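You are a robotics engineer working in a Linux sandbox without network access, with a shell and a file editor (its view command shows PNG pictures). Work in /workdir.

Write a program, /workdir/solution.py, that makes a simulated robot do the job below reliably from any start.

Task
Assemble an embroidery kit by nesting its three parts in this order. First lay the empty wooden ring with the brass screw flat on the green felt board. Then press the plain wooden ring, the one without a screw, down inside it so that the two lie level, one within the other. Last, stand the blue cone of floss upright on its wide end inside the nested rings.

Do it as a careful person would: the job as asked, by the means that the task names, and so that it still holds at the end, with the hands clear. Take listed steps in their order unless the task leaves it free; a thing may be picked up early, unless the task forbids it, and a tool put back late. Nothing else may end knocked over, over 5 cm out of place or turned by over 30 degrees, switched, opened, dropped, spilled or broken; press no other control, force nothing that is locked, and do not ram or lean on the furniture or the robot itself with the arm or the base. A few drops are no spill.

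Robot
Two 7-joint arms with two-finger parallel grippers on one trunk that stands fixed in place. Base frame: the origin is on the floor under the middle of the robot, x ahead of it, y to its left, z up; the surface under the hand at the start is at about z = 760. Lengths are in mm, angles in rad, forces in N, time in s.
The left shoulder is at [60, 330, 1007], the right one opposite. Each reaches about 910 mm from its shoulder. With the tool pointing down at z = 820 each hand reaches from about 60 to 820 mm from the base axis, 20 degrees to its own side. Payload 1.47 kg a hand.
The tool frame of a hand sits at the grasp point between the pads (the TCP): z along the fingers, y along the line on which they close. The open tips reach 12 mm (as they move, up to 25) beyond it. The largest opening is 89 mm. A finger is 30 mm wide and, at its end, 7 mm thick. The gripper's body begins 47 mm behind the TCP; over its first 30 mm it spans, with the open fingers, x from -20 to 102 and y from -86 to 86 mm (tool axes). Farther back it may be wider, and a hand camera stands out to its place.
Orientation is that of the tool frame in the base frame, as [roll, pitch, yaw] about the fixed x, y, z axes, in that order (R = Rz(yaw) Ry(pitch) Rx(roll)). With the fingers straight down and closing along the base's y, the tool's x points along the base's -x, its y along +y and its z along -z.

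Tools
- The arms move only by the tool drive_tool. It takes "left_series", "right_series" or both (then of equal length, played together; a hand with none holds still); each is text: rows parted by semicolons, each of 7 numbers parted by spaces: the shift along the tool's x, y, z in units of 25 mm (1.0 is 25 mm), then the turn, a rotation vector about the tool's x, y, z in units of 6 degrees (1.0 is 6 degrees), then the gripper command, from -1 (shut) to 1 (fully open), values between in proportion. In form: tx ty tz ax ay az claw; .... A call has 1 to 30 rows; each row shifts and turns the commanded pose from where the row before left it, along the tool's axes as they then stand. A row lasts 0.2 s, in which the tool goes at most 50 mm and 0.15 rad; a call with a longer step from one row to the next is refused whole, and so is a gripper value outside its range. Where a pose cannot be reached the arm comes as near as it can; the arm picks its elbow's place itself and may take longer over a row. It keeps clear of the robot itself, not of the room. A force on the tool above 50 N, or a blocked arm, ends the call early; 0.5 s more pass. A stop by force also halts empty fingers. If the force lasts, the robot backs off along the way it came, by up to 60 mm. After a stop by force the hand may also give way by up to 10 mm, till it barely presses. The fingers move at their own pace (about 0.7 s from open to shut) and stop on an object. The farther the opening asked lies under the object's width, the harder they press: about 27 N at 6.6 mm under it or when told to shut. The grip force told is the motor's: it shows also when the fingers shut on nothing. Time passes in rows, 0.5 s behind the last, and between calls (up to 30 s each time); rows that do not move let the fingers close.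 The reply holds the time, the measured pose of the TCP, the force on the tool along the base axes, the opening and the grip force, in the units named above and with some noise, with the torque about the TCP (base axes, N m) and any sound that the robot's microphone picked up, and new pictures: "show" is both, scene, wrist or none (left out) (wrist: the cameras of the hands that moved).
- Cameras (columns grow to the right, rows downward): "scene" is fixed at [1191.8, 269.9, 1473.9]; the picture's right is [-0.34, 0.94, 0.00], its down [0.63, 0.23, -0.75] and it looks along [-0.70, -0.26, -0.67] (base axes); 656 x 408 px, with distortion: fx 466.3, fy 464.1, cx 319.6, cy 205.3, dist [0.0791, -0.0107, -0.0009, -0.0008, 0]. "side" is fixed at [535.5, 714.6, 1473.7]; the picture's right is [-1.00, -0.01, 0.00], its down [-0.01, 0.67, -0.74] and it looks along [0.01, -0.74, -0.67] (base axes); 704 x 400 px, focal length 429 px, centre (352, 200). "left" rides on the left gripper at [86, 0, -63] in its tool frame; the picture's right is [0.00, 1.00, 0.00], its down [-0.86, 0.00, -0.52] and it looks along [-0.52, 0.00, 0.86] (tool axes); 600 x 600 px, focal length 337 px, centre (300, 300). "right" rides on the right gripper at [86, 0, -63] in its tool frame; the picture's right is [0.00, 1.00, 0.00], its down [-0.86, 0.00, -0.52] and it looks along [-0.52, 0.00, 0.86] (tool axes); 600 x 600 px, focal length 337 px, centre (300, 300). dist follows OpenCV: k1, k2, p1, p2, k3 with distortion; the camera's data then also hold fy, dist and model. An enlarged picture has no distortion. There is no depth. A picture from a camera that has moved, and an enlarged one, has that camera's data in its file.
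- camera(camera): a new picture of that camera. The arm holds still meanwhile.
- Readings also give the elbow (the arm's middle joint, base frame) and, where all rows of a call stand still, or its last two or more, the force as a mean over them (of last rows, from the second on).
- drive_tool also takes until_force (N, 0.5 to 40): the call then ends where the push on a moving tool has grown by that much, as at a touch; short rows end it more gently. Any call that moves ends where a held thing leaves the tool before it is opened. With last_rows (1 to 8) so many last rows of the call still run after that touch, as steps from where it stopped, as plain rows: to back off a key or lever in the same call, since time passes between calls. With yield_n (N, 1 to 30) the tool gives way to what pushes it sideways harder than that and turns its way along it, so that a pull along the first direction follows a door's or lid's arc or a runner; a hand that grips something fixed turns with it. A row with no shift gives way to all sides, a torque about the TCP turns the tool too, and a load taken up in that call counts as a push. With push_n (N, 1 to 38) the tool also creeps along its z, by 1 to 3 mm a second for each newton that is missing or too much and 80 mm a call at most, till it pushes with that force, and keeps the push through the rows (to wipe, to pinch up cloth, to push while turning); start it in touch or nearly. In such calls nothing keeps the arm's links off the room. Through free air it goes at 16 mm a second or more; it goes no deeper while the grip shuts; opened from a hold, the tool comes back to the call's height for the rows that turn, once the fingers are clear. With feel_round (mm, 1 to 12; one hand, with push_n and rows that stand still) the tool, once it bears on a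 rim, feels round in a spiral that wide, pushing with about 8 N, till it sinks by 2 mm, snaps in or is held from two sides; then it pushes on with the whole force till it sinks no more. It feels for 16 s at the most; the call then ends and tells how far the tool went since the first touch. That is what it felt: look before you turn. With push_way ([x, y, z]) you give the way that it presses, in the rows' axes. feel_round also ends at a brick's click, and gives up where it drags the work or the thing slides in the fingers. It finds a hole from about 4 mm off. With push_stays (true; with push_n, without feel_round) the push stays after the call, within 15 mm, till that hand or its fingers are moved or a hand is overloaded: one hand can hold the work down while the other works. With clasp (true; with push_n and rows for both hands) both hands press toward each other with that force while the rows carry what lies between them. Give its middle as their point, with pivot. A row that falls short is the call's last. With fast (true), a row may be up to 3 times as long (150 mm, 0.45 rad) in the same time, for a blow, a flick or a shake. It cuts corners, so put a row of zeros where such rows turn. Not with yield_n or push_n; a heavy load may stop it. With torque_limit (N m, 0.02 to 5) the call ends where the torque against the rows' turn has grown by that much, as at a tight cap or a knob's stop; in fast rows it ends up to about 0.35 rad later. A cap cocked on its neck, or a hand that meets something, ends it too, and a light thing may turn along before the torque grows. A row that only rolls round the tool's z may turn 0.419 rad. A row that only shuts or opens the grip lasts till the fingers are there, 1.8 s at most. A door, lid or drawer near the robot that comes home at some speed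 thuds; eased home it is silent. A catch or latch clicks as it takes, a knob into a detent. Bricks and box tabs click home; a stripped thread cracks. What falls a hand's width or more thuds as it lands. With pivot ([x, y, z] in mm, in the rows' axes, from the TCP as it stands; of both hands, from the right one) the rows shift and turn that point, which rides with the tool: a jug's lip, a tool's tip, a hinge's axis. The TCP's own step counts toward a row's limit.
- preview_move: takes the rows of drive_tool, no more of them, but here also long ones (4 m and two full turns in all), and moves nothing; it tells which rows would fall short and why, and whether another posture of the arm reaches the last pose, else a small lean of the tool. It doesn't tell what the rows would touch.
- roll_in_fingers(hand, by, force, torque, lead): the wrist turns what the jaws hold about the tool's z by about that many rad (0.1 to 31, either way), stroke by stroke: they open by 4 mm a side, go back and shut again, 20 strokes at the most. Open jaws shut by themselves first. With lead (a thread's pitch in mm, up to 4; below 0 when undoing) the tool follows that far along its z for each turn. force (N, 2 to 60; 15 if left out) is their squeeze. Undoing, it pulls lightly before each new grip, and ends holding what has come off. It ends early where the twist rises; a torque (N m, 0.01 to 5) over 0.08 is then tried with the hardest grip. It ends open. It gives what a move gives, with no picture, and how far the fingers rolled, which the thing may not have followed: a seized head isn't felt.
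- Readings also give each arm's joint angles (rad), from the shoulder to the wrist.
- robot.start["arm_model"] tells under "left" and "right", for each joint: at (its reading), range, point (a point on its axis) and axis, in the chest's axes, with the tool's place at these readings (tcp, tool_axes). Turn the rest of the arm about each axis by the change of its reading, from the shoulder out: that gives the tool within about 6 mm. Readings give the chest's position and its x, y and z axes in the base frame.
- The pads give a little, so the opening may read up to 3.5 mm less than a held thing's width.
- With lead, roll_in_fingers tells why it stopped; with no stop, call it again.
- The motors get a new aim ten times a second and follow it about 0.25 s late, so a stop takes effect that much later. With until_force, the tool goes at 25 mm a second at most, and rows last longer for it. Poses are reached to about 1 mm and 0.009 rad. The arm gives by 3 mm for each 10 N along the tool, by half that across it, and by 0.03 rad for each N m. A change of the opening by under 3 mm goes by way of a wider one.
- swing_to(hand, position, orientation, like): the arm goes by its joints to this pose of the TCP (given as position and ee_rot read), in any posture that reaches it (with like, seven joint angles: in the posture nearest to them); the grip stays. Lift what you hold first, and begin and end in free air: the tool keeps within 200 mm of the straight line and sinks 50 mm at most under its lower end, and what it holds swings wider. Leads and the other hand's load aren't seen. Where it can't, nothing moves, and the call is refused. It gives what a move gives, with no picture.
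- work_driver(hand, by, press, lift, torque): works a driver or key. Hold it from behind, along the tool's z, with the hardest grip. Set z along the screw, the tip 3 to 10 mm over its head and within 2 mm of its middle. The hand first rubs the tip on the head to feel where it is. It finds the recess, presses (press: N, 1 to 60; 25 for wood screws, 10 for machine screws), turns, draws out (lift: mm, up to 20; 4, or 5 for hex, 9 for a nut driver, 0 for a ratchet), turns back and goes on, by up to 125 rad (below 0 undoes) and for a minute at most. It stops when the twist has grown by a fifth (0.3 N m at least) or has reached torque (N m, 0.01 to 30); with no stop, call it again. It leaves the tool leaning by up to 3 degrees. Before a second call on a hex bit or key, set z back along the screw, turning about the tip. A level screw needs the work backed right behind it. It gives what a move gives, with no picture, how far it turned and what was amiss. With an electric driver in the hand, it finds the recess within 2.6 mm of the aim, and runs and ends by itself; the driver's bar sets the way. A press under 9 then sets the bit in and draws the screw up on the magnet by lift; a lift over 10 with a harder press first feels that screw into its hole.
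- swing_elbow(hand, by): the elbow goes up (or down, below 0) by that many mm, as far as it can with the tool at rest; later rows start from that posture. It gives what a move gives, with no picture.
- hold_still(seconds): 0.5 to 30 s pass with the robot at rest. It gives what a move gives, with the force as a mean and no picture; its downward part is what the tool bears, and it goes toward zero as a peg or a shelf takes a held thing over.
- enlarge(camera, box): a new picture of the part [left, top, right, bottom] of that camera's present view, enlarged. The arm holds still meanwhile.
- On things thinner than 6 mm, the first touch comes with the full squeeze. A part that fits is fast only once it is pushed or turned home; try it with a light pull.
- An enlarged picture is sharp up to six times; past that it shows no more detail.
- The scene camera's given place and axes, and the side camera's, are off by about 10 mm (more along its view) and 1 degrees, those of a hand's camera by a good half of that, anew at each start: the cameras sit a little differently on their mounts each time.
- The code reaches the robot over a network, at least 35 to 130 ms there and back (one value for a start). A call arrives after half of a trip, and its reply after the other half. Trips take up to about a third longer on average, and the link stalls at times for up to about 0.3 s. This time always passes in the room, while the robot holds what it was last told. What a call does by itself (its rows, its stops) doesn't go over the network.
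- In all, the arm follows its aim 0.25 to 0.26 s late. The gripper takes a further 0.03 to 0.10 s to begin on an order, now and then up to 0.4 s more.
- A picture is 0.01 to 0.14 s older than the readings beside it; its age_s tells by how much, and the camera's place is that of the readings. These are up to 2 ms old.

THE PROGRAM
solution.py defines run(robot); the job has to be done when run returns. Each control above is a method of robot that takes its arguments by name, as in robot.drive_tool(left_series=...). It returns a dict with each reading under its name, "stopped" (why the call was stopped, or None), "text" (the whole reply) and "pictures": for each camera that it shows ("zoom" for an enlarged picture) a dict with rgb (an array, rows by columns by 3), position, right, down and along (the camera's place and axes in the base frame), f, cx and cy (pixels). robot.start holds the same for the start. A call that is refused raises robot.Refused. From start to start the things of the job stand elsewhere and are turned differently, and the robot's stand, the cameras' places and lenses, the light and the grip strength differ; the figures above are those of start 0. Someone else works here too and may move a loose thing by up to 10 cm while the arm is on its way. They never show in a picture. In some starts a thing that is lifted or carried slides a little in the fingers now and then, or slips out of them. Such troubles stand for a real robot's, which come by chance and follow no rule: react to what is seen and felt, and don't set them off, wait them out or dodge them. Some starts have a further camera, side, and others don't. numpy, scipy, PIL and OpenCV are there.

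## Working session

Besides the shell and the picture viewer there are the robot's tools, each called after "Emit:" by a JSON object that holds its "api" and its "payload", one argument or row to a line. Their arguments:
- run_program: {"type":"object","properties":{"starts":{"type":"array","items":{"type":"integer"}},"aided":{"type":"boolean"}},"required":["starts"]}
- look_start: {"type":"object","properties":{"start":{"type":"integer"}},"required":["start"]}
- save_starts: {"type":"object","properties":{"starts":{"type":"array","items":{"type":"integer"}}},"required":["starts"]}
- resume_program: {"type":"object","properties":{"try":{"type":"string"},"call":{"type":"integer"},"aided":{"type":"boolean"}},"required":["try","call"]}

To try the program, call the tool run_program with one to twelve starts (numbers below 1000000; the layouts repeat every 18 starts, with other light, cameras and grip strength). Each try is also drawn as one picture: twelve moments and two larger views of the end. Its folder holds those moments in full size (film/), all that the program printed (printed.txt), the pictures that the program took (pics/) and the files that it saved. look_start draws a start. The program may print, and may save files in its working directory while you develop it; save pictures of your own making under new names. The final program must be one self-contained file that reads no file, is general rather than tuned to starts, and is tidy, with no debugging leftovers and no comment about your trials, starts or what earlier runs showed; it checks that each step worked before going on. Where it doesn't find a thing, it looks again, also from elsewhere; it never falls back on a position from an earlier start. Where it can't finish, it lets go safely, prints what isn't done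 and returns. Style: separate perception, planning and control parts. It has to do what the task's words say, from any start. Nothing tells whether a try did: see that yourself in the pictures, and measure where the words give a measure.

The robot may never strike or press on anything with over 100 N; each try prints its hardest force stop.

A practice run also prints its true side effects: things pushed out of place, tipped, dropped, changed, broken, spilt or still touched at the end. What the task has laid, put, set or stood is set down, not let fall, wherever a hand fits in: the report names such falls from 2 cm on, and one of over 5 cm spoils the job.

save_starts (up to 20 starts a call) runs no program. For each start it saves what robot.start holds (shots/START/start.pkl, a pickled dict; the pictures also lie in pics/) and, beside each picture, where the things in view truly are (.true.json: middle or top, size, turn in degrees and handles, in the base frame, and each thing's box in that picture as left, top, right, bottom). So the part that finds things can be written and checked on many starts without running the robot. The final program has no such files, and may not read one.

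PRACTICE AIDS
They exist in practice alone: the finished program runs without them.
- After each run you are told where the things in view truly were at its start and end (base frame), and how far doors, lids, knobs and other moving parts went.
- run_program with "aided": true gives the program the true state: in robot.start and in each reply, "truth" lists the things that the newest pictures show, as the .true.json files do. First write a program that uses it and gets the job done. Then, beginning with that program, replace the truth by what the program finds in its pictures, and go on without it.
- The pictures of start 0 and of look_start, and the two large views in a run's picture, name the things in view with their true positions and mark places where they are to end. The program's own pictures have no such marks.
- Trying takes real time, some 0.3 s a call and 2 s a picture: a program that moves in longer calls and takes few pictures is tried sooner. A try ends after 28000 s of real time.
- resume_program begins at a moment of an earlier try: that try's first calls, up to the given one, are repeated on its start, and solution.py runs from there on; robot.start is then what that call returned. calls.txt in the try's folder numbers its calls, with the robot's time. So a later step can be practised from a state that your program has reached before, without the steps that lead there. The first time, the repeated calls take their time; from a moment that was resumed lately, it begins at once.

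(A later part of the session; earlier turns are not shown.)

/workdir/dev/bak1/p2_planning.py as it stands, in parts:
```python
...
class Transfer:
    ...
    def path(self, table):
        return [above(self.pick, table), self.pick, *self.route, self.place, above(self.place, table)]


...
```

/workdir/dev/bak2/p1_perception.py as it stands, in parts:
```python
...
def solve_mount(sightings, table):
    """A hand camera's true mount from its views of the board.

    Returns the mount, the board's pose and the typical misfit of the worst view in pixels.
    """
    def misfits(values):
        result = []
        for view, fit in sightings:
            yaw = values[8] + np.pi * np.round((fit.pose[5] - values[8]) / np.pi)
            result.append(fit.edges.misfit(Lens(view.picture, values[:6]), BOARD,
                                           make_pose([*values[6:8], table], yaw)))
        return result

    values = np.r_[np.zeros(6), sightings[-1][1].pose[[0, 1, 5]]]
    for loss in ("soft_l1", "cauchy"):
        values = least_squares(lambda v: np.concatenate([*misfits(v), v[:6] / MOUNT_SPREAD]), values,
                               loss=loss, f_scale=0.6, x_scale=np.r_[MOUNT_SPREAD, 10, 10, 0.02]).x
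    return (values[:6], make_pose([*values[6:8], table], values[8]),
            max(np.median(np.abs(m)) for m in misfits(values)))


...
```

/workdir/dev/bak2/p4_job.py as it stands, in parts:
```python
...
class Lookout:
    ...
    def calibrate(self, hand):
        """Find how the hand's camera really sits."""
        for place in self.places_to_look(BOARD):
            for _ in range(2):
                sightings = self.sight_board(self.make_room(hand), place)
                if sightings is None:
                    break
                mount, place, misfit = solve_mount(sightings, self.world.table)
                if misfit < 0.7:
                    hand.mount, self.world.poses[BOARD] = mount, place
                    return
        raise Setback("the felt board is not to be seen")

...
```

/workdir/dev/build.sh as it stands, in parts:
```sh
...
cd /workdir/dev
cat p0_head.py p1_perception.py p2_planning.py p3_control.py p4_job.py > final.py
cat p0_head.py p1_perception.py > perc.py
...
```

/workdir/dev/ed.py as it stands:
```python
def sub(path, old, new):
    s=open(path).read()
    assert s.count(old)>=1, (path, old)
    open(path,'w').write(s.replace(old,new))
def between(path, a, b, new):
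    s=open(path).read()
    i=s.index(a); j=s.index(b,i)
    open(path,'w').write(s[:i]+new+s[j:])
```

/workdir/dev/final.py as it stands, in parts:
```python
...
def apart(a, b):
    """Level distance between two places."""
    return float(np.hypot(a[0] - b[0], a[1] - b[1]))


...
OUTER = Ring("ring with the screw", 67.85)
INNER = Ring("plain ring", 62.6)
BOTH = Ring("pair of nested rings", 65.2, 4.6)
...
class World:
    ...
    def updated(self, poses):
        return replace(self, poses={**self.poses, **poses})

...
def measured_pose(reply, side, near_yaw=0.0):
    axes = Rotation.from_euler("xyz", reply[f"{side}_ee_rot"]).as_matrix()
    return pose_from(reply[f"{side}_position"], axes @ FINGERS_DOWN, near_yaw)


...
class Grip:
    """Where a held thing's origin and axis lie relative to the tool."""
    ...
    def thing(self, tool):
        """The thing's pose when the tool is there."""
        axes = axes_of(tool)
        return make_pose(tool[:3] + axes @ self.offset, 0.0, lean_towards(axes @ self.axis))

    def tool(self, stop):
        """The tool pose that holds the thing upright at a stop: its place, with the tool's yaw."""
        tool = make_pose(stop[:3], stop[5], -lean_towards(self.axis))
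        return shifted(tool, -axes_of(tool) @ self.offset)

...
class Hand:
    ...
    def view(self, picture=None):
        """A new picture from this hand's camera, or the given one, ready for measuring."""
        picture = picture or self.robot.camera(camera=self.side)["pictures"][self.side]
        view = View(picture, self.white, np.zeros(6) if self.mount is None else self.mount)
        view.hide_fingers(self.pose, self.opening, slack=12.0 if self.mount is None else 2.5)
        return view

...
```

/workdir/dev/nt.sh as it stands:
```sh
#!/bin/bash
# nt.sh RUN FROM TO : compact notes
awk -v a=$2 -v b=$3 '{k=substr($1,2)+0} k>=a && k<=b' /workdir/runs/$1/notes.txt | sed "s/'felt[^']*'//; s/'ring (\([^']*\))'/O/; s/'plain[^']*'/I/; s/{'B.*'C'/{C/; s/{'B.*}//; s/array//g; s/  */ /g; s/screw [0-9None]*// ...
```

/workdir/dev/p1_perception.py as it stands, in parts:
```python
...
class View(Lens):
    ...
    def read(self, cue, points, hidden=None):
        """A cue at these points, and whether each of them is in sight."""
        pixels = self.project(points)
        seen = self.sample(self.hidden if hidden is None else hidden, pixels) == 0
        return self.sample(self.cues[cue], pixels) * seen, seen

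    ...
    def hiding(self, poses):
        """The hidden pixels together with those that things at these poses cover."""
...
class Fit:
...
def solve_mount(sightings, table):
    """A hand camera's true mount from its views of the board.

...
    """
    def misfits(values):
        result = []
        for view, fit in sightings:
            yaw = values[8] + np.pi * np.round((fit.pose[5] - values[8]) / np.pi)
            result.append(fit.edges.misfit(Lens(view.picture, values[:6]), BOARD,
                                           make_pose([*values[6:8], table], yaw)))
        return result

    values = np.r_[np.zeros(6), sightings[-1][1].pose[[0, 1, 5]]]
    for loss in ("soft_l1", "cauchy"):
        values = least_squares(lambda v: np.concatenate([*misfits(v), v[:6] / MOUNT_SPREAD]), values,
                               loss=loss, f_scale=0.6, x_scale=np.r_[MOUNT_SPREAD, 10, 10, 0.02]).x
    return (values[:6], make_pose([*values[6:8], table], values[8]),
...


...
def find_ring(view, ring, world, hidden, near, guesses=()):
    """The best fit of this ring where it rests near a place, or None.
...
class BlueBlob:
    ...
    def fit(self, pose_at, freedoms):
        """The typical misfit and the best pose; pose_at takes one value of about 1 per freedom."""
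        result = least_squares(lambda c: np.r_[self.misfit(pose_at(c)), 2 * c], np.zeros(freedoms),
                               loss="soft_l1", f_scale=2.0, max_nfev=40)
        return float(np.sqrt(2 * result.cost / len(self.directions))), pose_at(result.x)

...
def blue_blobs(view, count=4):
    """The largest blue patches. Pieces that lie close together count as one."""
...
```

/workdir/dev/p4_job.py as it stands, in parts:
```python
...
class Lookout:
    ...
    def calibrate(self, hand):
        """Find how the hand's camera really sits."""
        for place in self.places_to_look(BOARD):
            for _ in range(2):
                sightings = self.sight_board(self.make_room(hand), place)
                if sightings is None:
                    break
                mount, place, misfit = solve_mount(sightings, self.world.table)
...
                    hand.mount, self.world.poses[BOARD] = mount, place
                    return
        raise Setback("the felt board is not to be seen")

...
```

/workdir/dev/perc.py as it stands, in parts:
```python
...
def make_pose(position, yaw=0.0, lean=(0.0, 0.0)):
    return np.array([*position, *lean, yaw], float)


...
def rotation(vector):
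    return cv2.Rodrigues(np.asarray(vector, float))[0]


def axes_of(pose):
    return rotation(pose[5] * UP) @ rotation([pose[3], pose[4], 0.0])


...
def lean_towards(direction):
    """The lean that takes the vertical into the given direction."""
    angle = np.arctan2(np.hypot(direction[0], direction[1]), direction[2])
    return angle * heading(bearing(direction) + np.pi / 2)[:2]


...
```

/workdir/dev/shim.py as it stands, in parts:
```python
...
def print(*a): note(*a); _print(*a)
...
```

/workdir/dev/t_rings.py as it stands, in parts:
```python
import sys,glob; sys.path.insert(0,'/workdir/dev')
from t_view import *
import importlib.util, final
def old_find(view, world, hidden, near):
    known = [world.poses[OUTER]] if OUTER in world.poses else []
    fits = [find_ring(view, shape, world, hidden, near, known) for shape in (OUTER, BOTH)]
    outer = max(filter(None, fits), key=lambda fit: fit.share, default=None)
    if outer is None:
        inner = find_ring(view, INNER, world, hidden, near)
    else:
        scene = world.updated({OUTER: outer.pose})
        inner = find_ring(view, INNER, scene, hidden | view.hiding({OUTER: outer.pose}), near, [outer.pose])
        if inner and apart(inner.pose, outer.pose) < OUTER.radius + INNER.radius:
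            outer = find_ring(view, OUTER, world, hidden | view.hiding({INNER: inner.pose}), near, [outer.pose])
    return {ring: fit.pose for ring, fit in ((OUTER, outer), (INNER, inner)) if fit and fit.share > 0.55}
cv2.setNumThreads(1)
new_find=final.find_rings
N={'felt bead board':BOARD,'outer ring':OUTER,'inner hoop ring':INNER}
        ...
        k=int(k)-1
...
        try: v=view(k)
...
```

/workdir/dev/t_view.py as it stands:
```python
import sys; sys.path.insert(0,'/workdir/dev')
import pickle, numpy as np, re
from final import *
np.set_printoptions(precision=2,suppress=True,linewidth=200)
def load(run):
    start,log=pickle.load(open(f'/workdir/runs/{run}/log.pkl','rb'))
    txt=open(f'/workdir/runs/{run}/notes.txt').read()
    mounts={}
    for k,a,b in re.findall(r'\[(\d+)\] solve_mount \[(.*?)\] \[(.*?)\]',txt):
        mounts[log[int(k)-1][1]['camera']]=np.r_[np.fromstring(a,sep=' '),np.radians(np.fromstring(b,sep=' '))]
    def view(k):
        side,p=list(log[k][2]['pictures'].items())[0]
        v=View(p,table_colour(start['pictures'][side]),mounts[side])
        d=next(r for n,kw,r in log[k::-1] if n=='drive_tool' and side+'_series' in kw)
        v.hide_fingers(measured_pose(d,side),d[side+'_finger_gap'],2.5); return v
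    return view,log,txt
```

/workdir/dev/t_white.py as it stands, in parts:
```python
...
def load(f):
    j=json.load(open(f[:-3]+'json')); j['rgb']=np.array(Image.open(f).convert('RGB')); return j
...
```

```bash
cd /workdir/dev; grep -n "SURE_SHARE\|CLIPPED\|fallen\|misfit < 0\|np.median(np.abs(m))\|typical misfit of the worst\|Not done" p*_*.py; cat > /tmp/e.py <<'EOF'
import sys; sys.path.insert(0,'/workdir/dev')
from ed import sub
sub('p1_perception.py', """    Returns the mount, the board's pose and the typical misfit of the worst view in pixels.
""", """    Returns the mount, the board's pose and a misfit in pixels that is large if even one side
    of the board disagrees in one view, as when the board was moved meanwhile.
""")
sub('p1_perception.py', "max(np.median(np.abs(m)) for m in misfits(values)))", "max(np.percentile(np.abs(m), 85) for m in misfits(values)))")
sub('p4_job.py', "if misfit < 0.7:", "if misfit < 1.3:")
EOF
python3 /tmp/e.py && ./build.sh shim.py && awk 'length>115' final.py
python3 - <<'EOF'
s=open('/workdir/dev/t_rings.py').read()
i=s.index('def old_find'); j=s.index('new_find=')
s=s[:i]+'''def old_find(view, world, hidden, near):
    known = [world.poses[OUTER]] if OUTER in world.poses else []
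    fits = [find_ring(view, shape, world, hidden, near, known) for shape in (OUTER, BOTH)]
    outer = max(filter(None, fits), key=lambda fit: fit.share, default=None)
    if outer is None:
        inner = find_ring(view, INNER, world, hidden, near)
    else:
        scene = world.updated({OUTER: outer.pose})
        inner = find_ring(view, INNER, scene, hidden | view.hiding({OUTER: outer.pose}), near, [outer.pose])
        if inner and apart(inner.pose, outer.pose) < OUTER.radius + INNER.radius:
            outer = find_ring(view, OUTER, world, hidden | view.hiding({INNER: inner.pose}), near, [outer.pose])
    return {ring: fit.pose for ring, fit in ((OUTER, outer), (INNER, inner)) if fit and fit.share > 0.55}
cv2.setNumThreads(1)
'''+s[j:]
s=s.replace("if what=='blue' and k<150: pass","if what=='blue' and k<100: continue")
open('/workdir/dev/t_rings.py','w').write(s)
EOF
export OMP_NUM_THREADS=1
(timeout 540 python3 t_rings.py 016_start11 016_start4 018_start11 018_start6 021_start124 012_start15 > /tmp/r1.txt 2>&1 &
timeout 540 python3 t_rings.py 023_start12 023_start16 023_start3 023_start8 021_start134 014_start9 012_start17 > /tmp/r2.txt 2>&1; wait); cut -c1-260 /tmp/r1.txt /tmp/r2.txt
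```

```text
p0_head.py:202:    fallen: object = None                   # a part that left the fingers and has yet to be set down
p1_perception.py:8:CLIPPED = 248                               # a colour channel this high is overexposed
p1_perception.py:9:SURE_SHARE = 0.55                           # of a ring's outline: more than one of its two edges
p1_perception.py:74:    shaded = colours[(brightness > 0.8 * white.sum()) & (colours.max(axis=1) < CLIPPED)]
p1_perception.py:75:    if white.max() < CLIPPED or len(shaded) < 30:
p1_perception.py:87:        self.colour = np.where(picture["rgb"] < CLIPPED, colour, colour.max(axis=2, keepdims=True))
p1_perception.py:253:    Returns the mount, the board's pose and the typical misfit of the worst view in pixels.
p1_perception.py:268:            max(np.median(np.abs(m)) for m in misfits(values)))
p1_perception.py:319:    if outer is None or outer.share <= SURE_SHARE:
p1_perception.py:321:    return {ring: fit.pose for ring, fit in ((OUTER, outer), (INNER, inner)) if fit and fit.share > SURE_SHARE}
p4_job.py:77:                if misfit < 0.7:
p4_job.py:234:        self.world.poses[hand.load], self.world.fallen = hand.grip.thing(hand.pose), None
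p4_job.py:259:                self.world.fallen, hand.load = hand.load, None
p4_job.py:277:        return (OUTER in poses and BOARD in poses and self.world.fallen not in (OUTER, BOTH)
p4_job.py:292:        return (INNER in poses and CONE in poses and self.world.fallen is not CONE and slant(poses[CONE]) < 0.15
p4_job.py:402:    print("Not done, or not seen to be done: " + "; ".join(left) if left else "The kit is assembled.")
{'old': [173, 0, 0], 'new': [172, 0, 0]}
014_start9 134 {'old': [('BAD', 'plain', array([ 507., -115.,  775.]), array([ 507., -115.,  781.]))], 'new': [('BAD', 'plain', array([ 507., -115.,  775.]), array([ 507., -115.,  781.]))]}
014_start9 137 {'old': [('BAD', 'plain', array([ 507., -115.,  775.]), array([ 507., -115.,  781.]))], 'new': [('BAD', 'plain', array([ 507., -115.,  775.]), array([ 507., -115.,  781.]))]}
{'old': [103, 0, 2], 'new': [103, 0, 2]}
```

Emit:
{"api": "run_program", "payload": {
  "starts": [1095,1059,1098,1014,1005,1044,1033,1064]
}}

```text
start 1095: the program ran to its end; ended at 287 s after 144 calls; force stops 0; side effects: none; picture: runs/035_start1095/film.png
truly, at the start (base frame, mm): outer hoop ring middle [517.0, 260.0, 765.0], turned 43.0 degrees; felt bead board middle [534.0, -57.0, 764.0], turned -141.0 degrees; inner hoop ring middle [495.0, -306.0, 765.0], turned -133.0 degrees; outer ring top [495.0, 233.0, 760.0], turned 43.0 degrees; floss cone middle [860.0, 395.0, 808.0], turned 143.0 degrees; outer ring screw middle [449.0, 292.0, 765.0], turned to 0.0 degrees (shut 0.0, open 2880.0); outer ring half middle [464.0, 203.0, 765.0], turned to 0.0 degrees (shut 0.0, open 3.0)
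truly, at the end (base frame, mm): outer hoop ring middle [557.0, -30.0, 773.0], turned 38.0 degrees; felt bead board middle [534.0, -57.0, 764.0], turned -141.0 degrees; inner hoop ring middle [531.0, -55.0, 773.0], turned -129.0 degrees; outer ring top [532.0, -56.0, 768.0], turned 38.0 degrees; floss cone middle [530.0, -56.0, 816.0], turned 142.0 degrees
truly, parts that move: outer ring screw turns from 0 (shut) to 2880 (open) degrees: 0 at the start, 0 to 0 on the way, 0 at the end; outer ring half turns from 0 (shut) to 3 (open) degrees: 0 at the start, 0 to 0 on the way, 0 at the end; practice hoop screw turns from -360 (shut) to 0 (open) degrees: 0 at the start, 0 to 0 on the way, 0 at the end; hoop thumb screw turns from -360 (shut) to 360 (open) degrees: -0 at the start, -0 to -0 on the way, -0 at the end; iron heat dial turns from 0 (shut) to 270 (open) degrees: 0 at the start, 0 to 0 on the way, 0 at the end
Setback: the ring with the screw has left the fingers
The kit is assembled.

start 1059: the program ran to its end; ended at 249 s after 124 calls; force stops 0; side effects: none; picture: runs/035_start1059/film.png
truly, at the start (base frame, mm): outer hoop ring middle [517.0, 260.0, 765.0], turned 43.0 degrees; felt bead board middle [534.0, -57.0, 764.0], turned -141.0 degrees; inner hoop ring middle [495.0, -306.0, 765.0], turned -133.0 degrees; outer ring top [495.0, 233.0, 760.0], turned 43.0 degrees; floss cone middle [860.0, 395.0, 808.0], turned 143.0 degrees; outer ring screw middle [449.0, 292.0, 765.0], turned to 0.0 degrees (shut 0.0, open 2880.0); outer ring half middle [464.0, 203.0, 765.0], turned to 0.0 degrees (shut 0.0, open 3.0)
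truly, at the end (base frame, mm): outer hoop ring middle [559.0, -26.0, 773.0], turned 39.0 degrees; felt bead board middle [534.0, -57.0, 764.0], turned -141.0 degrees; inner hoop ring middle [534.0, -52.0, 773.0], turned -135.0 degrees; outer ring top [535.0, -52.0, 768.0], turned 39.0 degrees; floss cone middle [535.0, -51.0, 816.0], turned 103.0 degrees
truly, parts that move: outer ring screw turns from 0 (shut) to 2880 (open) degrees: 0 at the start, 0 to 0 on the way, 0 at the end; outer ring half turns from 0 (shut) to 3 (open) degrees: 0 at the start, 0 to 0 on the way, 0 at the end; practice hoop screw turns from -360 (shut) to 0 (open) degrees: 0 at the start, 0 to 0 on the way, 0 at the end; hoop thumb screw turns from -360 (shut) to 360 (open) degrees: -0 at the start, -0 to -0 on the way, -0 at the end; winder chuck turns from 0 (shut) to 360 (open) degrees: 0 at the start, 0 to 0 on the way, 0 at the end; iron heat dial turns from 0 (shut) to 270 (open) degrees: 0 at the start, 0 to 0 on the way, 0 at the end
The kit is assembled.

start 1098: the program ran to its end; ended at 245 s after 119 calls; force stops 0; side effects: none; picture: runs/035_start1098/film.png
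truly, at the start (base frame, mm): outer hoop ring middle [548.0, 253.0, 765.0], turned -90.0 degrees; felt bead board middle [566.0, 9.0, 764.0], turned 16.0 degrees; inner hoop ring middle [503.0, -310.0, 765.0], turned -10.0 degrees; outer ring top [543.0, 288.0, 760.0], turned -90.0 degrees; floss cone middle [775.0, 360.0, 808.0], turned 7.0 degrees; outer ring half middle [543.0, 331.0, 765.0], turned to 0.0 degrees (shut 0.0, open 3.0); outer ring screw middle [618.0, 281.0, 765.0], turned to 0.0 degrees (shut 0.0, open 2880.0)
truly, at the end (base frame, mm): outer hoop ring middle [569.0, -27.0, 773.0], turned -94.0 degrees; felt bead board middle [566.0, 9.0, 764.0], turned 16.0 degrees; inner hoop ring middle [566.0, 9.0, 773.0], turned -12.0 degrees; outer ring top [567.0, 9.0, 768.0], turned -94.0 degrees; floss cone middle [566.0, 8.0, 816.0], turned 3.0 degrees
truly, parts that move: outer ring half turns from 0 (shut) to 3 (open) degrees: 0 at the start, 0 to 0 on the way, 0 at the end; outer ring screw turns from 0 (shut) to 2880 (open) degrees: 0 at the start, 0 to 0 on the way, 0 at the end; hoop thumb screw turns from -360 (shut) to 360 (open) degrees: -0 at the start, -0 to -0 on the way, -0 at the end; winder chuck turns from 0 (shut) to 360 (open) degrees: 0 at the start, 0 to 0 on the way, 0 at the end; winder crank turns from 0 (shut) to 360 (open) degrees: 0 at the start, 0 to 0 on the way, 0 at the end
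The kit is assembled.

start 1014: the program ran to its end; ended at 232 s after 119 calls; force stops 0; side effects: none; picture: runs/035_start1014/film.png
truly, at the start (base frame, mm): outer hoop ring middle [625.0, 296.0, 765.0], turned 159.0 degrees; felt bead board middle [555.0, 32.0, 764.0], turned 89.0 degrees; inner hoop ring middle [483.0, -380.0, 765.0], turned -87.0 degrees; outer ring top [659.0, 288.0, 760.0], turned 159.0 degrees; floss cone middle [764.0, 331.0, 808.0], turned 169.0 degrees; outer ring screw middle [626.0, 220.0, 765.0], turned to 0.0 degrees (shut 0.0, open 2880.0); outer ring half middle [699.0, 273.0, 765.0], turned to 0.0 degrees (shut 0.0, open 3.0); practice hoop middle [790.0, -298.0, 765.0], turned -70.0 degrees
truly, at the end (base frame, mm): outer hoop ring middle [522.0, 42.0, 773.0], turned 154.0 degrees; felt bead board middle [555.0, 32.0, 764.0], turned 89.0 degrees; inner hoop ring middle [555.0, 31.0, 773.0], turned -90.0 degrees; outer ring top [556.0, 31.0, 768.0], turned 154.0 degrees; floss cone middle [558.0, 29.0, 816.0], turned 153.0 degrees
truly, parts that move: outer ring screw turns from 0 (shut) to 2880 (open) degrees: 0 at the start, 0 to 0 on the way, 0 at the end; outer ring half turns from 0 (shut) to 3 (open) degrees: 0 at the start, 0 to 0 on the way, 0 at the end; hoop thumb screw turns from -360 (shut) to 360 (open) degrees: -0 at the start, -0 to -0 on the way, -0 at the end; winder chuck turns from 0 (shut) to 360 (open) degrees: 0 at the start, 0 to 0 on the way, 0 at the end; winder crank turns from 0 (shut) to 360 (open) degrees: 0 at the start, 0 to 0 on the way, 0 at the end; practice hoop screw turns from -360 (shut) to 0 (open) degrees: 0 at the start, 0 to 0 on the way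, 0 at the end
The kit is assembled.

start 1005: the program ran to its end; ended at 364 s after 186 calls; force stops 0; side effects: none; picture: runs/035_start1005/film.png
truly, at the start (base frame, mm): outer hoop ring middle [517.0, 260.0, 765.0], turned 43.0 degrees; felt bead board middle [534.0, -57.0, 764.0], turned -141.0 degrees; inner hoop ring middle [495.0, -306.0, 765.0], turned -133.0 degrees; outer ring top [495.0, 233.0, 760.0], turned 43.0 degrees; floss cone middle [860.0, 395.0, 808.0], turned 143.0 degrees; outer ring screw middle [449.0, 292.0, 765.0], turned to 0.0 degrees (shut 0.0, open 2880.0); outer ring half middle [464.0, 203.0, 765.0], turned to 0.0 degrees (shut 0.0, open 3.0)
truly, at the end (base frame, mm): outer hoop ring middle [554.0, -29.0, 773.0], turned 46.0 degrees; felt bead board middle [534.0, -57.0, 764.0], turned -141.0 degrees; inner hoop ring middle [533.0, -57.0, 773.0], turned -129.0 degrees; outer ring top [534.0, -57.0, 768.0], turned 46.0 degrees; floss cone middle [562.0, -49.0, 816.0], turned 109.0 degrees
truly, parts that move: outer ring screw turns from 0 (shut) to 2880 (open) degrees: 0 at the start, 0 to 0 on the way, 0 at the end; outer ring half turns from 0 (shut) to 3 (open) degrees: 0 at the start, 0 to 0 on the way, 0 at the end; hoop thumb screw turns from -360 (shut) to 360 (open) degrees: -0 at the start, -0 to -0 on the way, -0 at the end; winder chuck turns from 0 (shut) to 360 (open) degrees: 0 at the start, 0 to 0 on the way, 0 at the end; iron heat dial turns from 0 (shut) to 270 (open) degrees: 0 at the start, 0 to 0 on the way, 0 at the end; practice hoop screw turns from -360 (shut) to 0 (open) degrees: 0 at the start, 0 to 0 on the way, 0 at the end
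Setback: the ring with the screw has left the fingers
Setback: the ring with the screw has left the fingers
Setback: the plain ring has left the fingers
The kit is assembled.

start 1044: the program ran to its end; ended at 241 s after 120 calls; force stops 0; side effects: none; picture: runs/035_start1044/film.png
truly, at the start (base frame, mm): outer hoop ring middle [548.0, 253.0, 765.0], turned -90.0 degrees; felt bead board middle [566.0, 9.0, 764.0], turned 16.0 degrees; inner hoop ring middle [503.0, -310.0, 765.0], turned -10.0 degrees; outer ring top [543.0, 288.0, 760.0], turned -90.0 degrees; floss cone middle [775.0, 360.0, 808.0], turned 7.0 degrees; outer ring half middle [543.0, 331.0, 765.0], turned to 0.0 degrees (shut 0.0, open 3.0); outer ring screw middle [618.0, 281.0, 765.0], turned to 0.0 degrees (shut 0.0, open 2880.0); practice hoop middle [790.0, -248.0, 765.0], turned -70.0 degrees
truly, at the end (base frame, mm): outer hoop ring middle [567.0, -27.0, 773.0], turned -95.0 degrees; felt bead board middle [566.0, 9.0, 764.0], turned 16.0 degrees; inner hoop ring middle [566.0, 9.0, 773.0], turned -13.0 degrees; outer ring top [566.0, 8.0, 768.0], turned -95.0 degrees; floss cone middle [567.0, 7.0, 816.0], turned -1.0 degrees
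truly, parts that move: outer ring half turns from 0 (shut) to 3 (open) degrees: 0 at the start, 0 to 0 on the way, 0 at the end; outer ring screw turns from 0 (shut) to 2880 (open) degrees: 0 at the start, 0 to 0 on the way, 0 at the end; hoop thumb screw turns from -360 (shut) to 360 (open) degrees: -0 at the start, -0 to -0 on the way, -0 at the end; practice hoop screw turns from -360 (shut) to 0 (open) degrees: 0 at the start, 0 to 0 on the way, 0 at the end; winder chuck turns from 0 (shut) to 360 (open) degrees: 0 at the start, 0 to 0 on the way, 0 at the end
The kit is assembled.

start 1033: the program ran to its end; ended at 239 s after 120 calls; force stops 0; side effects: none; picture: runs/035_start1033/film.png
truly, at the start (base frame, mm): outer hoop ring middle [502.0, 228.0, 765.0], turned 28.0 degrees; felt bead board middle [529.0, -43.0, 764.0], turned 171.0 degrees; inner hoop ring middle [546.0, -300.0, 765.0], turned 86.0 degrees; outer ring top [474.0, 207.0, 760.0], turned 28.0 degrees; floss cone middle [727.0, 271.0, 808.0], turned 114.0 degrees; outer ring screw middle [444.0, 276.0, 765.0], turned to 0.0 degrees (shut 0.0, open 2880.0); outer ring half middle [436.0, 186.0, 765.0], turned to 0.0 degrees (shut 0.0, open 3.0)
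truly, at the end (base frame, mm): outer hoop ring middle [558.0, -21.0, 773.0], turned 29.0 degrees; felt bead board middle [529.0, -43.0, 764.0], turned 171.0 degrees; inner hoop ring middle [530.0, -43.0, 773.0], turned 91.0 degrees; outer ring top [530.0, -43.0, 768.0], turned 29.0 degrees; floss cone middle [530.0, -41.0, 816.0], turned 104.0 degrees
truly, parts that move: outer ring screw turns from 0 (shut) to 2880 (open) degrees: 0 at the start, 0 to 0 on the way, 0 at the end; outer ring half turns from 0 (shut) to 3 (open) degrees: 0 at the start, 0 to 0 on the way, 0 at the end; hoop thumb screw turns from -360 (shut) to 360 (open) degrees: -0 at the start, -0 to -0 on the way, -0 at the end; winder chuck turns from 0 (shut) to 360 (open) degrees: 0 at the start, 0 to 0 on the way, 0 at the end; winder crank turns from 0 (shut) to 360 (open) degrees: 0 at the start, 0 to 0 on the way, 0 at the end
The kit is assembled.

start 1064: the program ran to its end; ended at 230 s after 119 calls; force stops 0; side effects: none; picture: runs/035_start1064/film.png
truly, at the start (base frame, mm): outer hoop ring middle [425.0, 249.0, 765.0], turned -95.0 degrees; felt bead board middle [425.0, 13.0, 764.0], turned 151.0 degrees; inner hoop ring middle [447.0, -338.0, 765.0], turned -23.0 degrees; outer ring top [423.0, 284.0, 760.0], turned -95.0 degrees; floss cone middle [610.0, 376.0, 808.0], turned 92.0 degrees; outer ring half middle [426.0, 327.0, 765.0], turned to 0.0 degrees (shut 0.0, open 3.0); outer ring screw middle [497.0, 271.0, 765.0], turned to 0.0 degrees (shut 0.0, open 2880.0); practice hoop middle [690.0, -248.0, 765.0], turned -70.0 degrees; tiger embroidery hoop middle [764.0, 151.0, 767.0], turned -90.0 degrees; linen cloth middle [736.0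, 184.0, 764.0]; practice hoop screw middle [767.0, -227.0, 765.0], turned to 0.0 degrees (shut -360.0, open 0.0)
truly, at the end (base frame, mm): outer hoop ring middle [426.0, -21.0, 773.0], turned -94.0 degrees; felt bead board middle [425.0, 13.0, 764.0], turned 151.0 degrees; inner hoop ring middle [423.0, 15.0, 773.0], turned -23.0 degrees; outer ring top [424.0, 14.0, 768.0], turned -94.0 degrees; floss cone middle [419.0, 16.0, 816.0], turned 94.0 degrees; winder crank middle [634.0, -630.0, 823.0], turned to 0.0 degrees (shut 0.0, open 360.0); winder chuck middle [665.0, -530.0, 806.0], turned to 0.0 degrees (shut 0.0, open 360.0); floss cone middle [665.0, -420.0, 824.0], turned -90.0 degrees
truly, parts that move: outer ring half turns from 0 (shut) to 3 (open) degrees: 0 at the start, 0 to 0 on the way, 0 at the end; outer ring screw turns from 0 (shut) to 2880 (open) degrees: 0 at the start, 0 to 0 on the way, 0 at the end; practice hoop screw turns from -360 (shut) to 0 (open) degrees: 0 at the start, 0 to 0 on the way, 0 at the end; winder crank turns from 0 (shut) to 360 (open) degrees: 0 at the start, 0 to 0 on the way, 0 at the end; winder chuck turns from 0 (shut) to 360 (open) degrees: 0 at the start, 0 to 0 on the way, 0 at the end; hoop thumb screw turns from -360 (shut) to 360 (open) degrees: -0 at the start, -0 to -0 on the way, -0 at the end
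The kit is assembled.
```

```bash
cd /workdir; tail -14 runs/035_start1005/notes.txt | cut -c1-260; python3 - <<'EOF'
import pickle,numpy as np
np.set_printoptions(precision=2,suppress=True,linewidth=200)
s,log=pickle.load(open('/workdir/runs/035_start1005/log.pkl','rb'))
for k,(n,kw,r) in enumerate(log):
    if k>=163:
        if n=='drive_tool':
            side='left' if 'left_series' in kw else 'right'
            print(k,side,r[side+'_position'],r[side+'_ee_rot'],'gap',r[side+'_finger_gap'],'F',r[side+'_wrist_force'],(r['stopped'] or '')[:50])
        elif n=='camera': print(k,n,kw)
EOF
cat dev/sheet.py | head -20; grep -h "line_up\|lower" runs/035_start1059/notes.txt | head -6 | cut -c1-200
```

```text
[152] lower right True [477.9 -87.2 802.4] tips 778.0
[155] lower right True [588.9 -86.6 802.6] tips 778.2
[160] survey plain ['felt (534.6 -56.5 760.0 s0.000)', 'ring (534.2 -56.6 774.6 s0.006)', 'plain(533.4 -56.1 775.4 s0.007)', 'blue (860.1 395.9 760.0 s0.000)'] screw 132 {}
[164] survey blue  ['blue (860.1 395.8 760.0 s0.000)', 'felt (534.6 -56.5 760.0 s0.000)', 'ring (534.2 -56.6 774.6 s0.006)', 'plain(533.4 -56.1 775.4 s0.007)'] screw 132 {}
[165] plan left blue cone (array([860.07, 395.85, 824.  ,   0.  ,  -0.72,  -0.07]), 4, array([534.21, -56.62, 832.  ,  -0.  ,  -0.72,  -0.78]))
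[169] lower left False [859.2 395.5 824. ] tips 811.6
[170] open_to left 40.7
[172] check_grip (860.0 397.9 792.4 s0.007) off [-44.01   1.33 -50.91] axis [0.66 0.   0.76] gap 40.7
[178] check_grip (533.1 -57.7 796.2 s0.000) off [-61.05   1.26 -70.55] axis [0.66 0.   0.76] gap 35.5
[178] line_up held (533.1 -57.7 796.2 s0.000) goal (534.2 -56.6 774.6 s0.006) (0, 0) {}
[180] lower left True [534.5 -57.9 874.9] tips 850.7
[185] survey blue  ['felt (534.0 -55.9 760.0 s0.000)', 'blue (561.0 -47.3 768.0 s0.000)', 'ring (534.0 -56.5 772.6 s0.013)', 'plain(532.1 -55.5 774.4 s0.006)'] screw 132 {}
[186] The kit is assembled.
[186] cpu 55
163 camera {'camera': 'left'}
165 left [859.1, 396.6, 899.7] [3.138, 0.721, 3.068] gap 89.0 F [-0.2, 0.9, -1.1] 
166 camera {'camera': 'left'}
167 left [857.6, 395.6, 894.9] [3.14, 0.721, 3.068] gap 89.0 F [-0.3, 0.0, -0.4] 
168 left [859.2, 395.5, 824.0] [3.138, 0.721, 3.068] gap 89.0 F [-0.1, 0.7, -0.1] 
169 left [858.7, 395.9, 824.4] [3.138, 0.721, 3.068] gap 40.7 F [0.3, 0.8, -0.4] 
170 left [859.4, 396.5, 859.7] [3.14, 0.721, 3.068] gap 40.7 F [0.3, -0.2, -1.4] 
171 camera {'camera': 'left'}
172 left [860.3, 393.6, 862.9] [3.138, 0.721, 3.068] gap 40.7 F [-0.3, -0.2, -1.3] 
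173 left [626.5, 71.8, 866.9] [3.128, 0.716, 2.557] gap 35.5 F [0.8, 1.1, 3.8] 
174 left [626.3, 72.3, 888.9] [-3.141, 0.708, 2.564] gap 35.5 F [0.0, -0.6, -0.7] 
175 left [591.8, 24.1, 888.5] [-3.138, 0.715, 2.494] gap 35.5 F [0.1, 0.3, -0.2] 
176 left [531.9, -58.7, 889.5] [3.138, 0.715, 2.361] gap 35.5 F [-0.4, -0.3, -0.2] 
177 camera {'camera': 'left'}
178 left [533.9, -57.6, 889.2] [3.138, 0.715, 2.361] gap 35.5 F [0.1, 0.1, -0.4] 
179 left [534.5, -57.9, 874.9] [3.138, 0.717, 2.361] gap 35.5 F [-0.5, 0.6, -0.5] stopped in row 11 (left hand): the force on the to
180 left [534.4, -57.9, 874.8] [3.138, 0.717, 2.361] gap 88.9 F [-0.2, 0.6, 0.0] 
181 left [533.8, -57.9, 900.1] [3.138, 0.717, 2.361] gap 88.9 F [0.4, -0.9, 0.4] 
183 left [530.9, -50.3, 931.7] [3.14, 0.0, 2.262] gap 88.9 F [-0.2, 0.3, -0.2] 
184 camera {'camera': 'left'}
185 left [308.7, 558.9, 1018.8] [3.14, 0.002, 2.262] gap 88.9 F [-0.8, -0.9, 0.9] 
import sys,pickle,numpy as np,cv2
from PIL import Image
start,log=pickle.load(open(sys.argv[1]+'/log.pkl','rb'))
ims=[]
for k in map(int,sys.argv[2:]):
    n,kw,r=log[k]; p=list(r['pictures'].values())[0]
    im=np.zeros((600,600,3),np.uint8); a=p['rgb'][:600,:600]; im[:a.shape[0],:a.shape[1]]=a
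    cv2.putText(im,str(k),(5,25),0,0.8,(255,0,0),2); ims.append(im)
while len(ims)%3 and len(ims)>3: ims.append(np.zeros_like(ims[0]))
Image.fromarray(np.vstack([np.hstack(ims[i:i+3]) for i in range(0,len(ims),3)])).save('/tmp/sheet.png')
[12] lower right True [496.1 -79.2 792.3] tips 767.9
[41] lower left False [428.1 240.9 787.3] tips 762.1
[47] line_up held (533.5 -57.3 796.7 s0.044) goal (534.4 -57.3 760.1 s0.004) (68, 68) {}
[49] lower left True [467.9 -45.1 797.9] tips 773.1
[64] lower right False [ 435.5 -289.9  790.2] tips 765.0
[72] line_up held (532.6 -68.3 800.1 s0.145) goal (534.9 -52.0 773.6 s0.001) (160, 183) {}
```

```bash
cd /workdir; python3 dev/sheet.py runs/035_start1005 171 177 184; ls runs/035_start1005/film
```

```text
00_0s.png
01_22s.png
02_50s.png
03_67s.png
04_84s.png
05_104s.png
06_141s.png
07_172s.png
08_206s.png
09_245s.png
10_311s.png
11_364s.png
```

View /tmp/sheet.png

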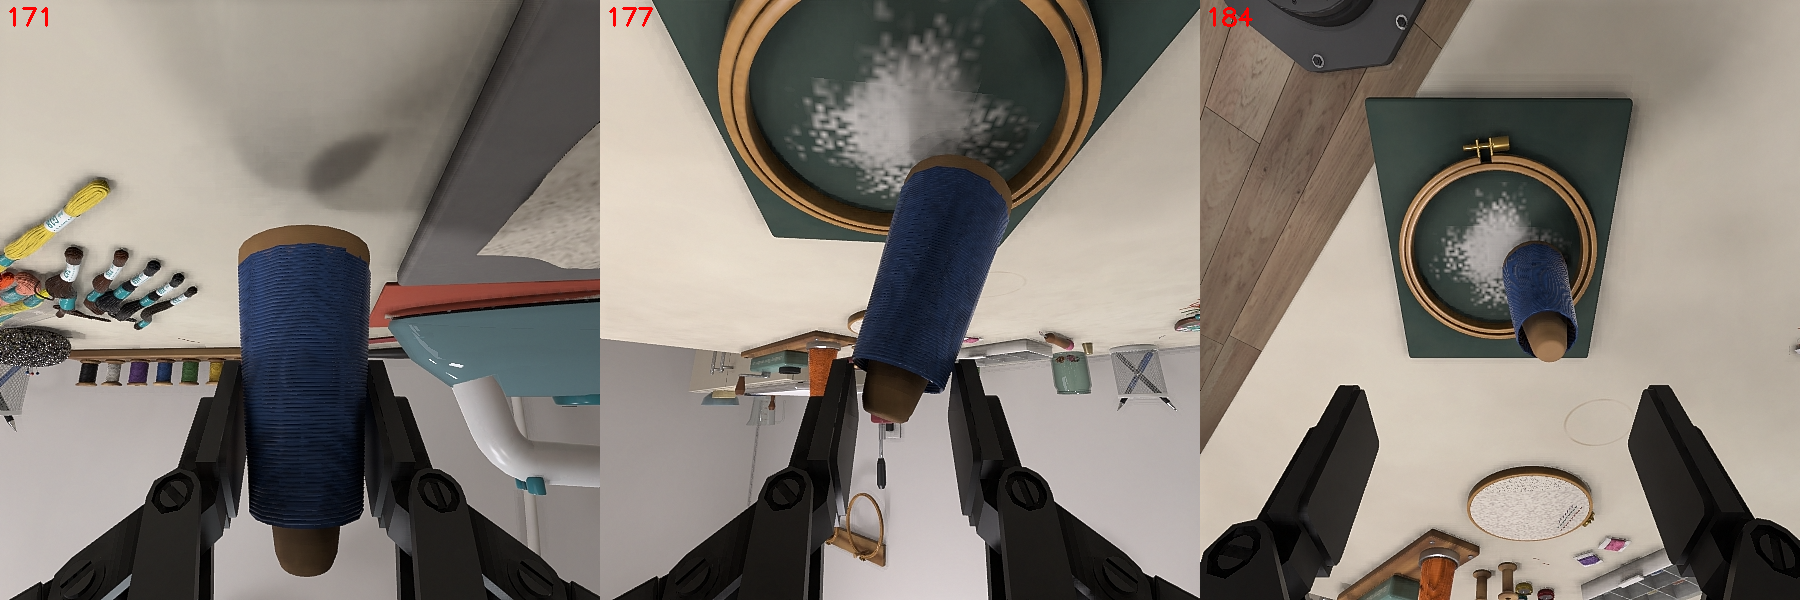

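```bash
cd /workdir/dev; cat > t_held2.py <<'EOF'
import sys,glob,os; sys.path.insert(0,'/workdir/dev')
from t_view import *
from multiprocessing import Pool
def fit(view,guess,tool,slack):
    axes=axes_of(tool); across=np.cross(axes[:,1],axes_of(guess)[:,2])
    def pose_at(c):
        c=c*slack
        swing=rotation(0.05*c[3]*axes[:,1]+0.03*c[4]*across)
        place=tool[:3]+swing@(guess-tool)[:3]+axes@(c[:3]*[4,2,5])
        return make_pose(place,0.0,lean_towards(swing@axes_of(guess)[:,2]))
    return min([b.fit(pose_at,5) for b in blue_blobs(view,count=2)],key=lambda i:i[0],default=(np.inf,guess))
def old(view,guess,tool):
    axes=axes_of(tool)
    def pose_at(change):
        swing = rotation(0.05 * change[3] * axes[:, 1])
        place = tool[:3] + swing @ (guess - tool)[:3] + axes @ (change[:3] * [4, 3, 5])
        return make_pose(place, 0.0, lean_towards(swing @ axes_of(guess)[:, 2]))
    return min([b.fit(pose_at,4) for b in blue_blobs(view,count=2)],key=lambda i:i[0],default=(np.inf,guess))
def one(run):
    cv2.setNumThreads(1)
    view,log,txt=load(run); out=[]
    for k,off,ax,gap in re.findall(r'\[(\d+)\] check_grip .* off \[(.*?)\] axis \[(.*?)\] gap (\S+)',txt):
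        if float(gap)<20: continue
        k=int(k)-1; side=log[k][1]['camera']; v=view(k)
        d=next(r for n,kw,r in log[k::-1] if n=='drive_tool' and side+'_series' in kw); tool=measured_pose(d,side)
        a=np.fromstring(ax,sep=' '); g=Grip(np.fromstring(off,sep=' '),a/np.linalg.norm(a)).thing(tool)
        R=[old(v,g,tool),fit(v,g,tool,1),fit(v,g,tool,4)]
        out.append((run,k,float(gap),[(round(m,2),round(float(np.linalg.norm((p-g)[:3])),1),round(float(np.linalg.norm((p-g)[3:5])),2)) for m,p in R],(R[2][1]-g)))
    return out
if __name__=='__main__':
    runs=[d.split('/')[-2] for d in sorted(glob.glob('/workdir/runs/0*/log.pkl')) if int(d.split('/')[-2][:3])>=14 and os.path.exists(d[:-7]+'notes.txt')]
    R=[x for o in Pool(2).map(one,runs) for x in o]; print(len(R))
    A=np.array([r[3] for r in R]); ok=A[:,0,0]<1
    print('held by old',ok.sum(),'median',np.median(A[ok],0).tolist(),'max',A[ok].max(0).tolist())
    for r,o in zip(R,ok):
        if not o: print(*r)
EOF
time OMP_NUM_THREADS=1 python3 t_held2.py
```

```text
101
held by old 95 median [[0.2, 0.2, 0.0], [0.19, 0.2, 0.0], [0.19, 0.4, 0.01]] max [[0.51, 2.9, 0.02], [0.44, 2.9, 0.02], [0.38, 2.9, 0.07]]
015_start13 224 35.8 [(1.36, 20.3, 0.0), (1.37, 19.9, 0.04), (0.55, 24.8, 0.14)] [ -5.14  -6.94 -23.23  -0.1    0.09   0.  ]
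017_start13 290 31.4 [(1.15, 19.5, 0.01), (1.1, 19.5, 0.01), (0.63, 21.3, 0.1)] [-1.39  5.56 20.49 -0.09 -0.05  0.  ]
017_start13 296 31.4 [(1.09, 24.0, 0.0), (1.0, 23.7, 0.01), (0.44, 24.4, 0.02)] [-2.22  8.   22.94 -0.01 -0.02  0.  ]
017_start13 301 31.4 [(1.09, 24.5, 0.01), (1.0, 24.2, 0.02), (0.45, 24.9, 0.02)] [-2.6   8.76 23.15 -0.   -0.02  0.  ]
018_start11 137 41.0 [(1.13, 5.5, 0.02), (0.71, 6.5, 0.05), (0.34, 6.6, 0.06)] [-5.52 -3.49  0.68  0.    0.06  0.  ]
035_start1005 177 35.5 [(4.07, 17.2, 0.0), (1.79, 25.5, 0.3), (0.77, 26.5, 0.33)] [24.53  7.85 -6.32  0.11 -0.32  0.  ]
real	0m17.325s
user	0m20.635s
sys	0m9.919s
```

```bash
cd /workdir/dev; ./nt.sh 017_start13 283 312 | grep -v survey; echo; ./nt.sh 015_start13 212 232 | grep -v survey; echo; ./nt.sh 018_start11 128 146 | grep -v survey
```

```text
[284] plan left blue cone (([497. , -92.22, 823.9 , 0. , -0.3 , -1.12]), 4, ([524.08, 89.64, 831.9 , -0. , -0.3 , -1.15]))
[288] lower left False [496.4 -90.6 824.7] tips 812.3
[289] open_to left 39.9
[291] check_grip (497.0 -90.5 738.4 s0.002) off [ -35.66 0.33 -118.16] axis [ 0.29 -0. 0.96] gap 31.4
[297] check_grip (524.1 90.6 796.4 s0.004) off [ -35.66 0.33 -118.16] axis [ 0.29 -0. 0.96] gap 31.4
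[297] line_up held (524.1 90.6 796.4 s0.004) goal (524.1 89.6 774.4 s0.004) (47, 110) {C: [519, 102, 869, 8]}
[299] lower left False [522.9 90.6 882.4] tips 857.9
[300] lower left False [523.4 90.4 870.2] tips 845.7
[300] Setback: the blue cone does not come to rest
[302] check_grip (523.5 89.6 762.4 s0.002) off [ -35.66 0.33 -118.16] axis [ 0.29 -0. 0.96] gap 31.4
[309] lower left False [497. -90.5 876.4] tips 851.8
[310] lower left False [496.1 -90.5 863.6] tips 839.0
[310] Setback: the blue cone does not come to rest
[311] lower left True [496.5 -91. 862.2] tips 837.6

[214] plan left blue cone (([480.12, -45.18, 823.9 , 0. , -0.3 , -0.87]), 2, ([523.08, 88.03, 831.9 , -0. , -0.3 , -0.96]))
[218] lower left False [480.5 -43.8 825.3] tips 812.7
[219] open_to left 40.1
[221] check_grip (481.3 -42.1 792.8 s0.000) off [-19.33 0.93 -64.28] axis [0.29 0. 0.96] gap 40.1
[223] Setback: injected goal move
[225] check_grip (522.0 87.8 810.9 s0.003) off [-19.33 0.93 -64.28] axis [0.29 0. 0.96] gap 35.8
[229] lower left True [479.8 -45.4 855.8] tips 831.7

[131] plan left blue cone (([504.93, 135.71, 826.19, 0. , -0.3 , -1.27]), 4, ([624. , -4. , 824. , -0.16, -0.56, -1.34]))
[135] lower left False [504.1 138.9 828. ] tips 815.6
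[136] open_to left 41.8
[138] check_grip (509.1 154.7 794.3 s0.262) off [-32.91 9.98 -58.73] axis [ 0.49 -0.15 0.86] gap 41.0
[145] lower left True [625. -3.1 825.3] tips 801.6
```

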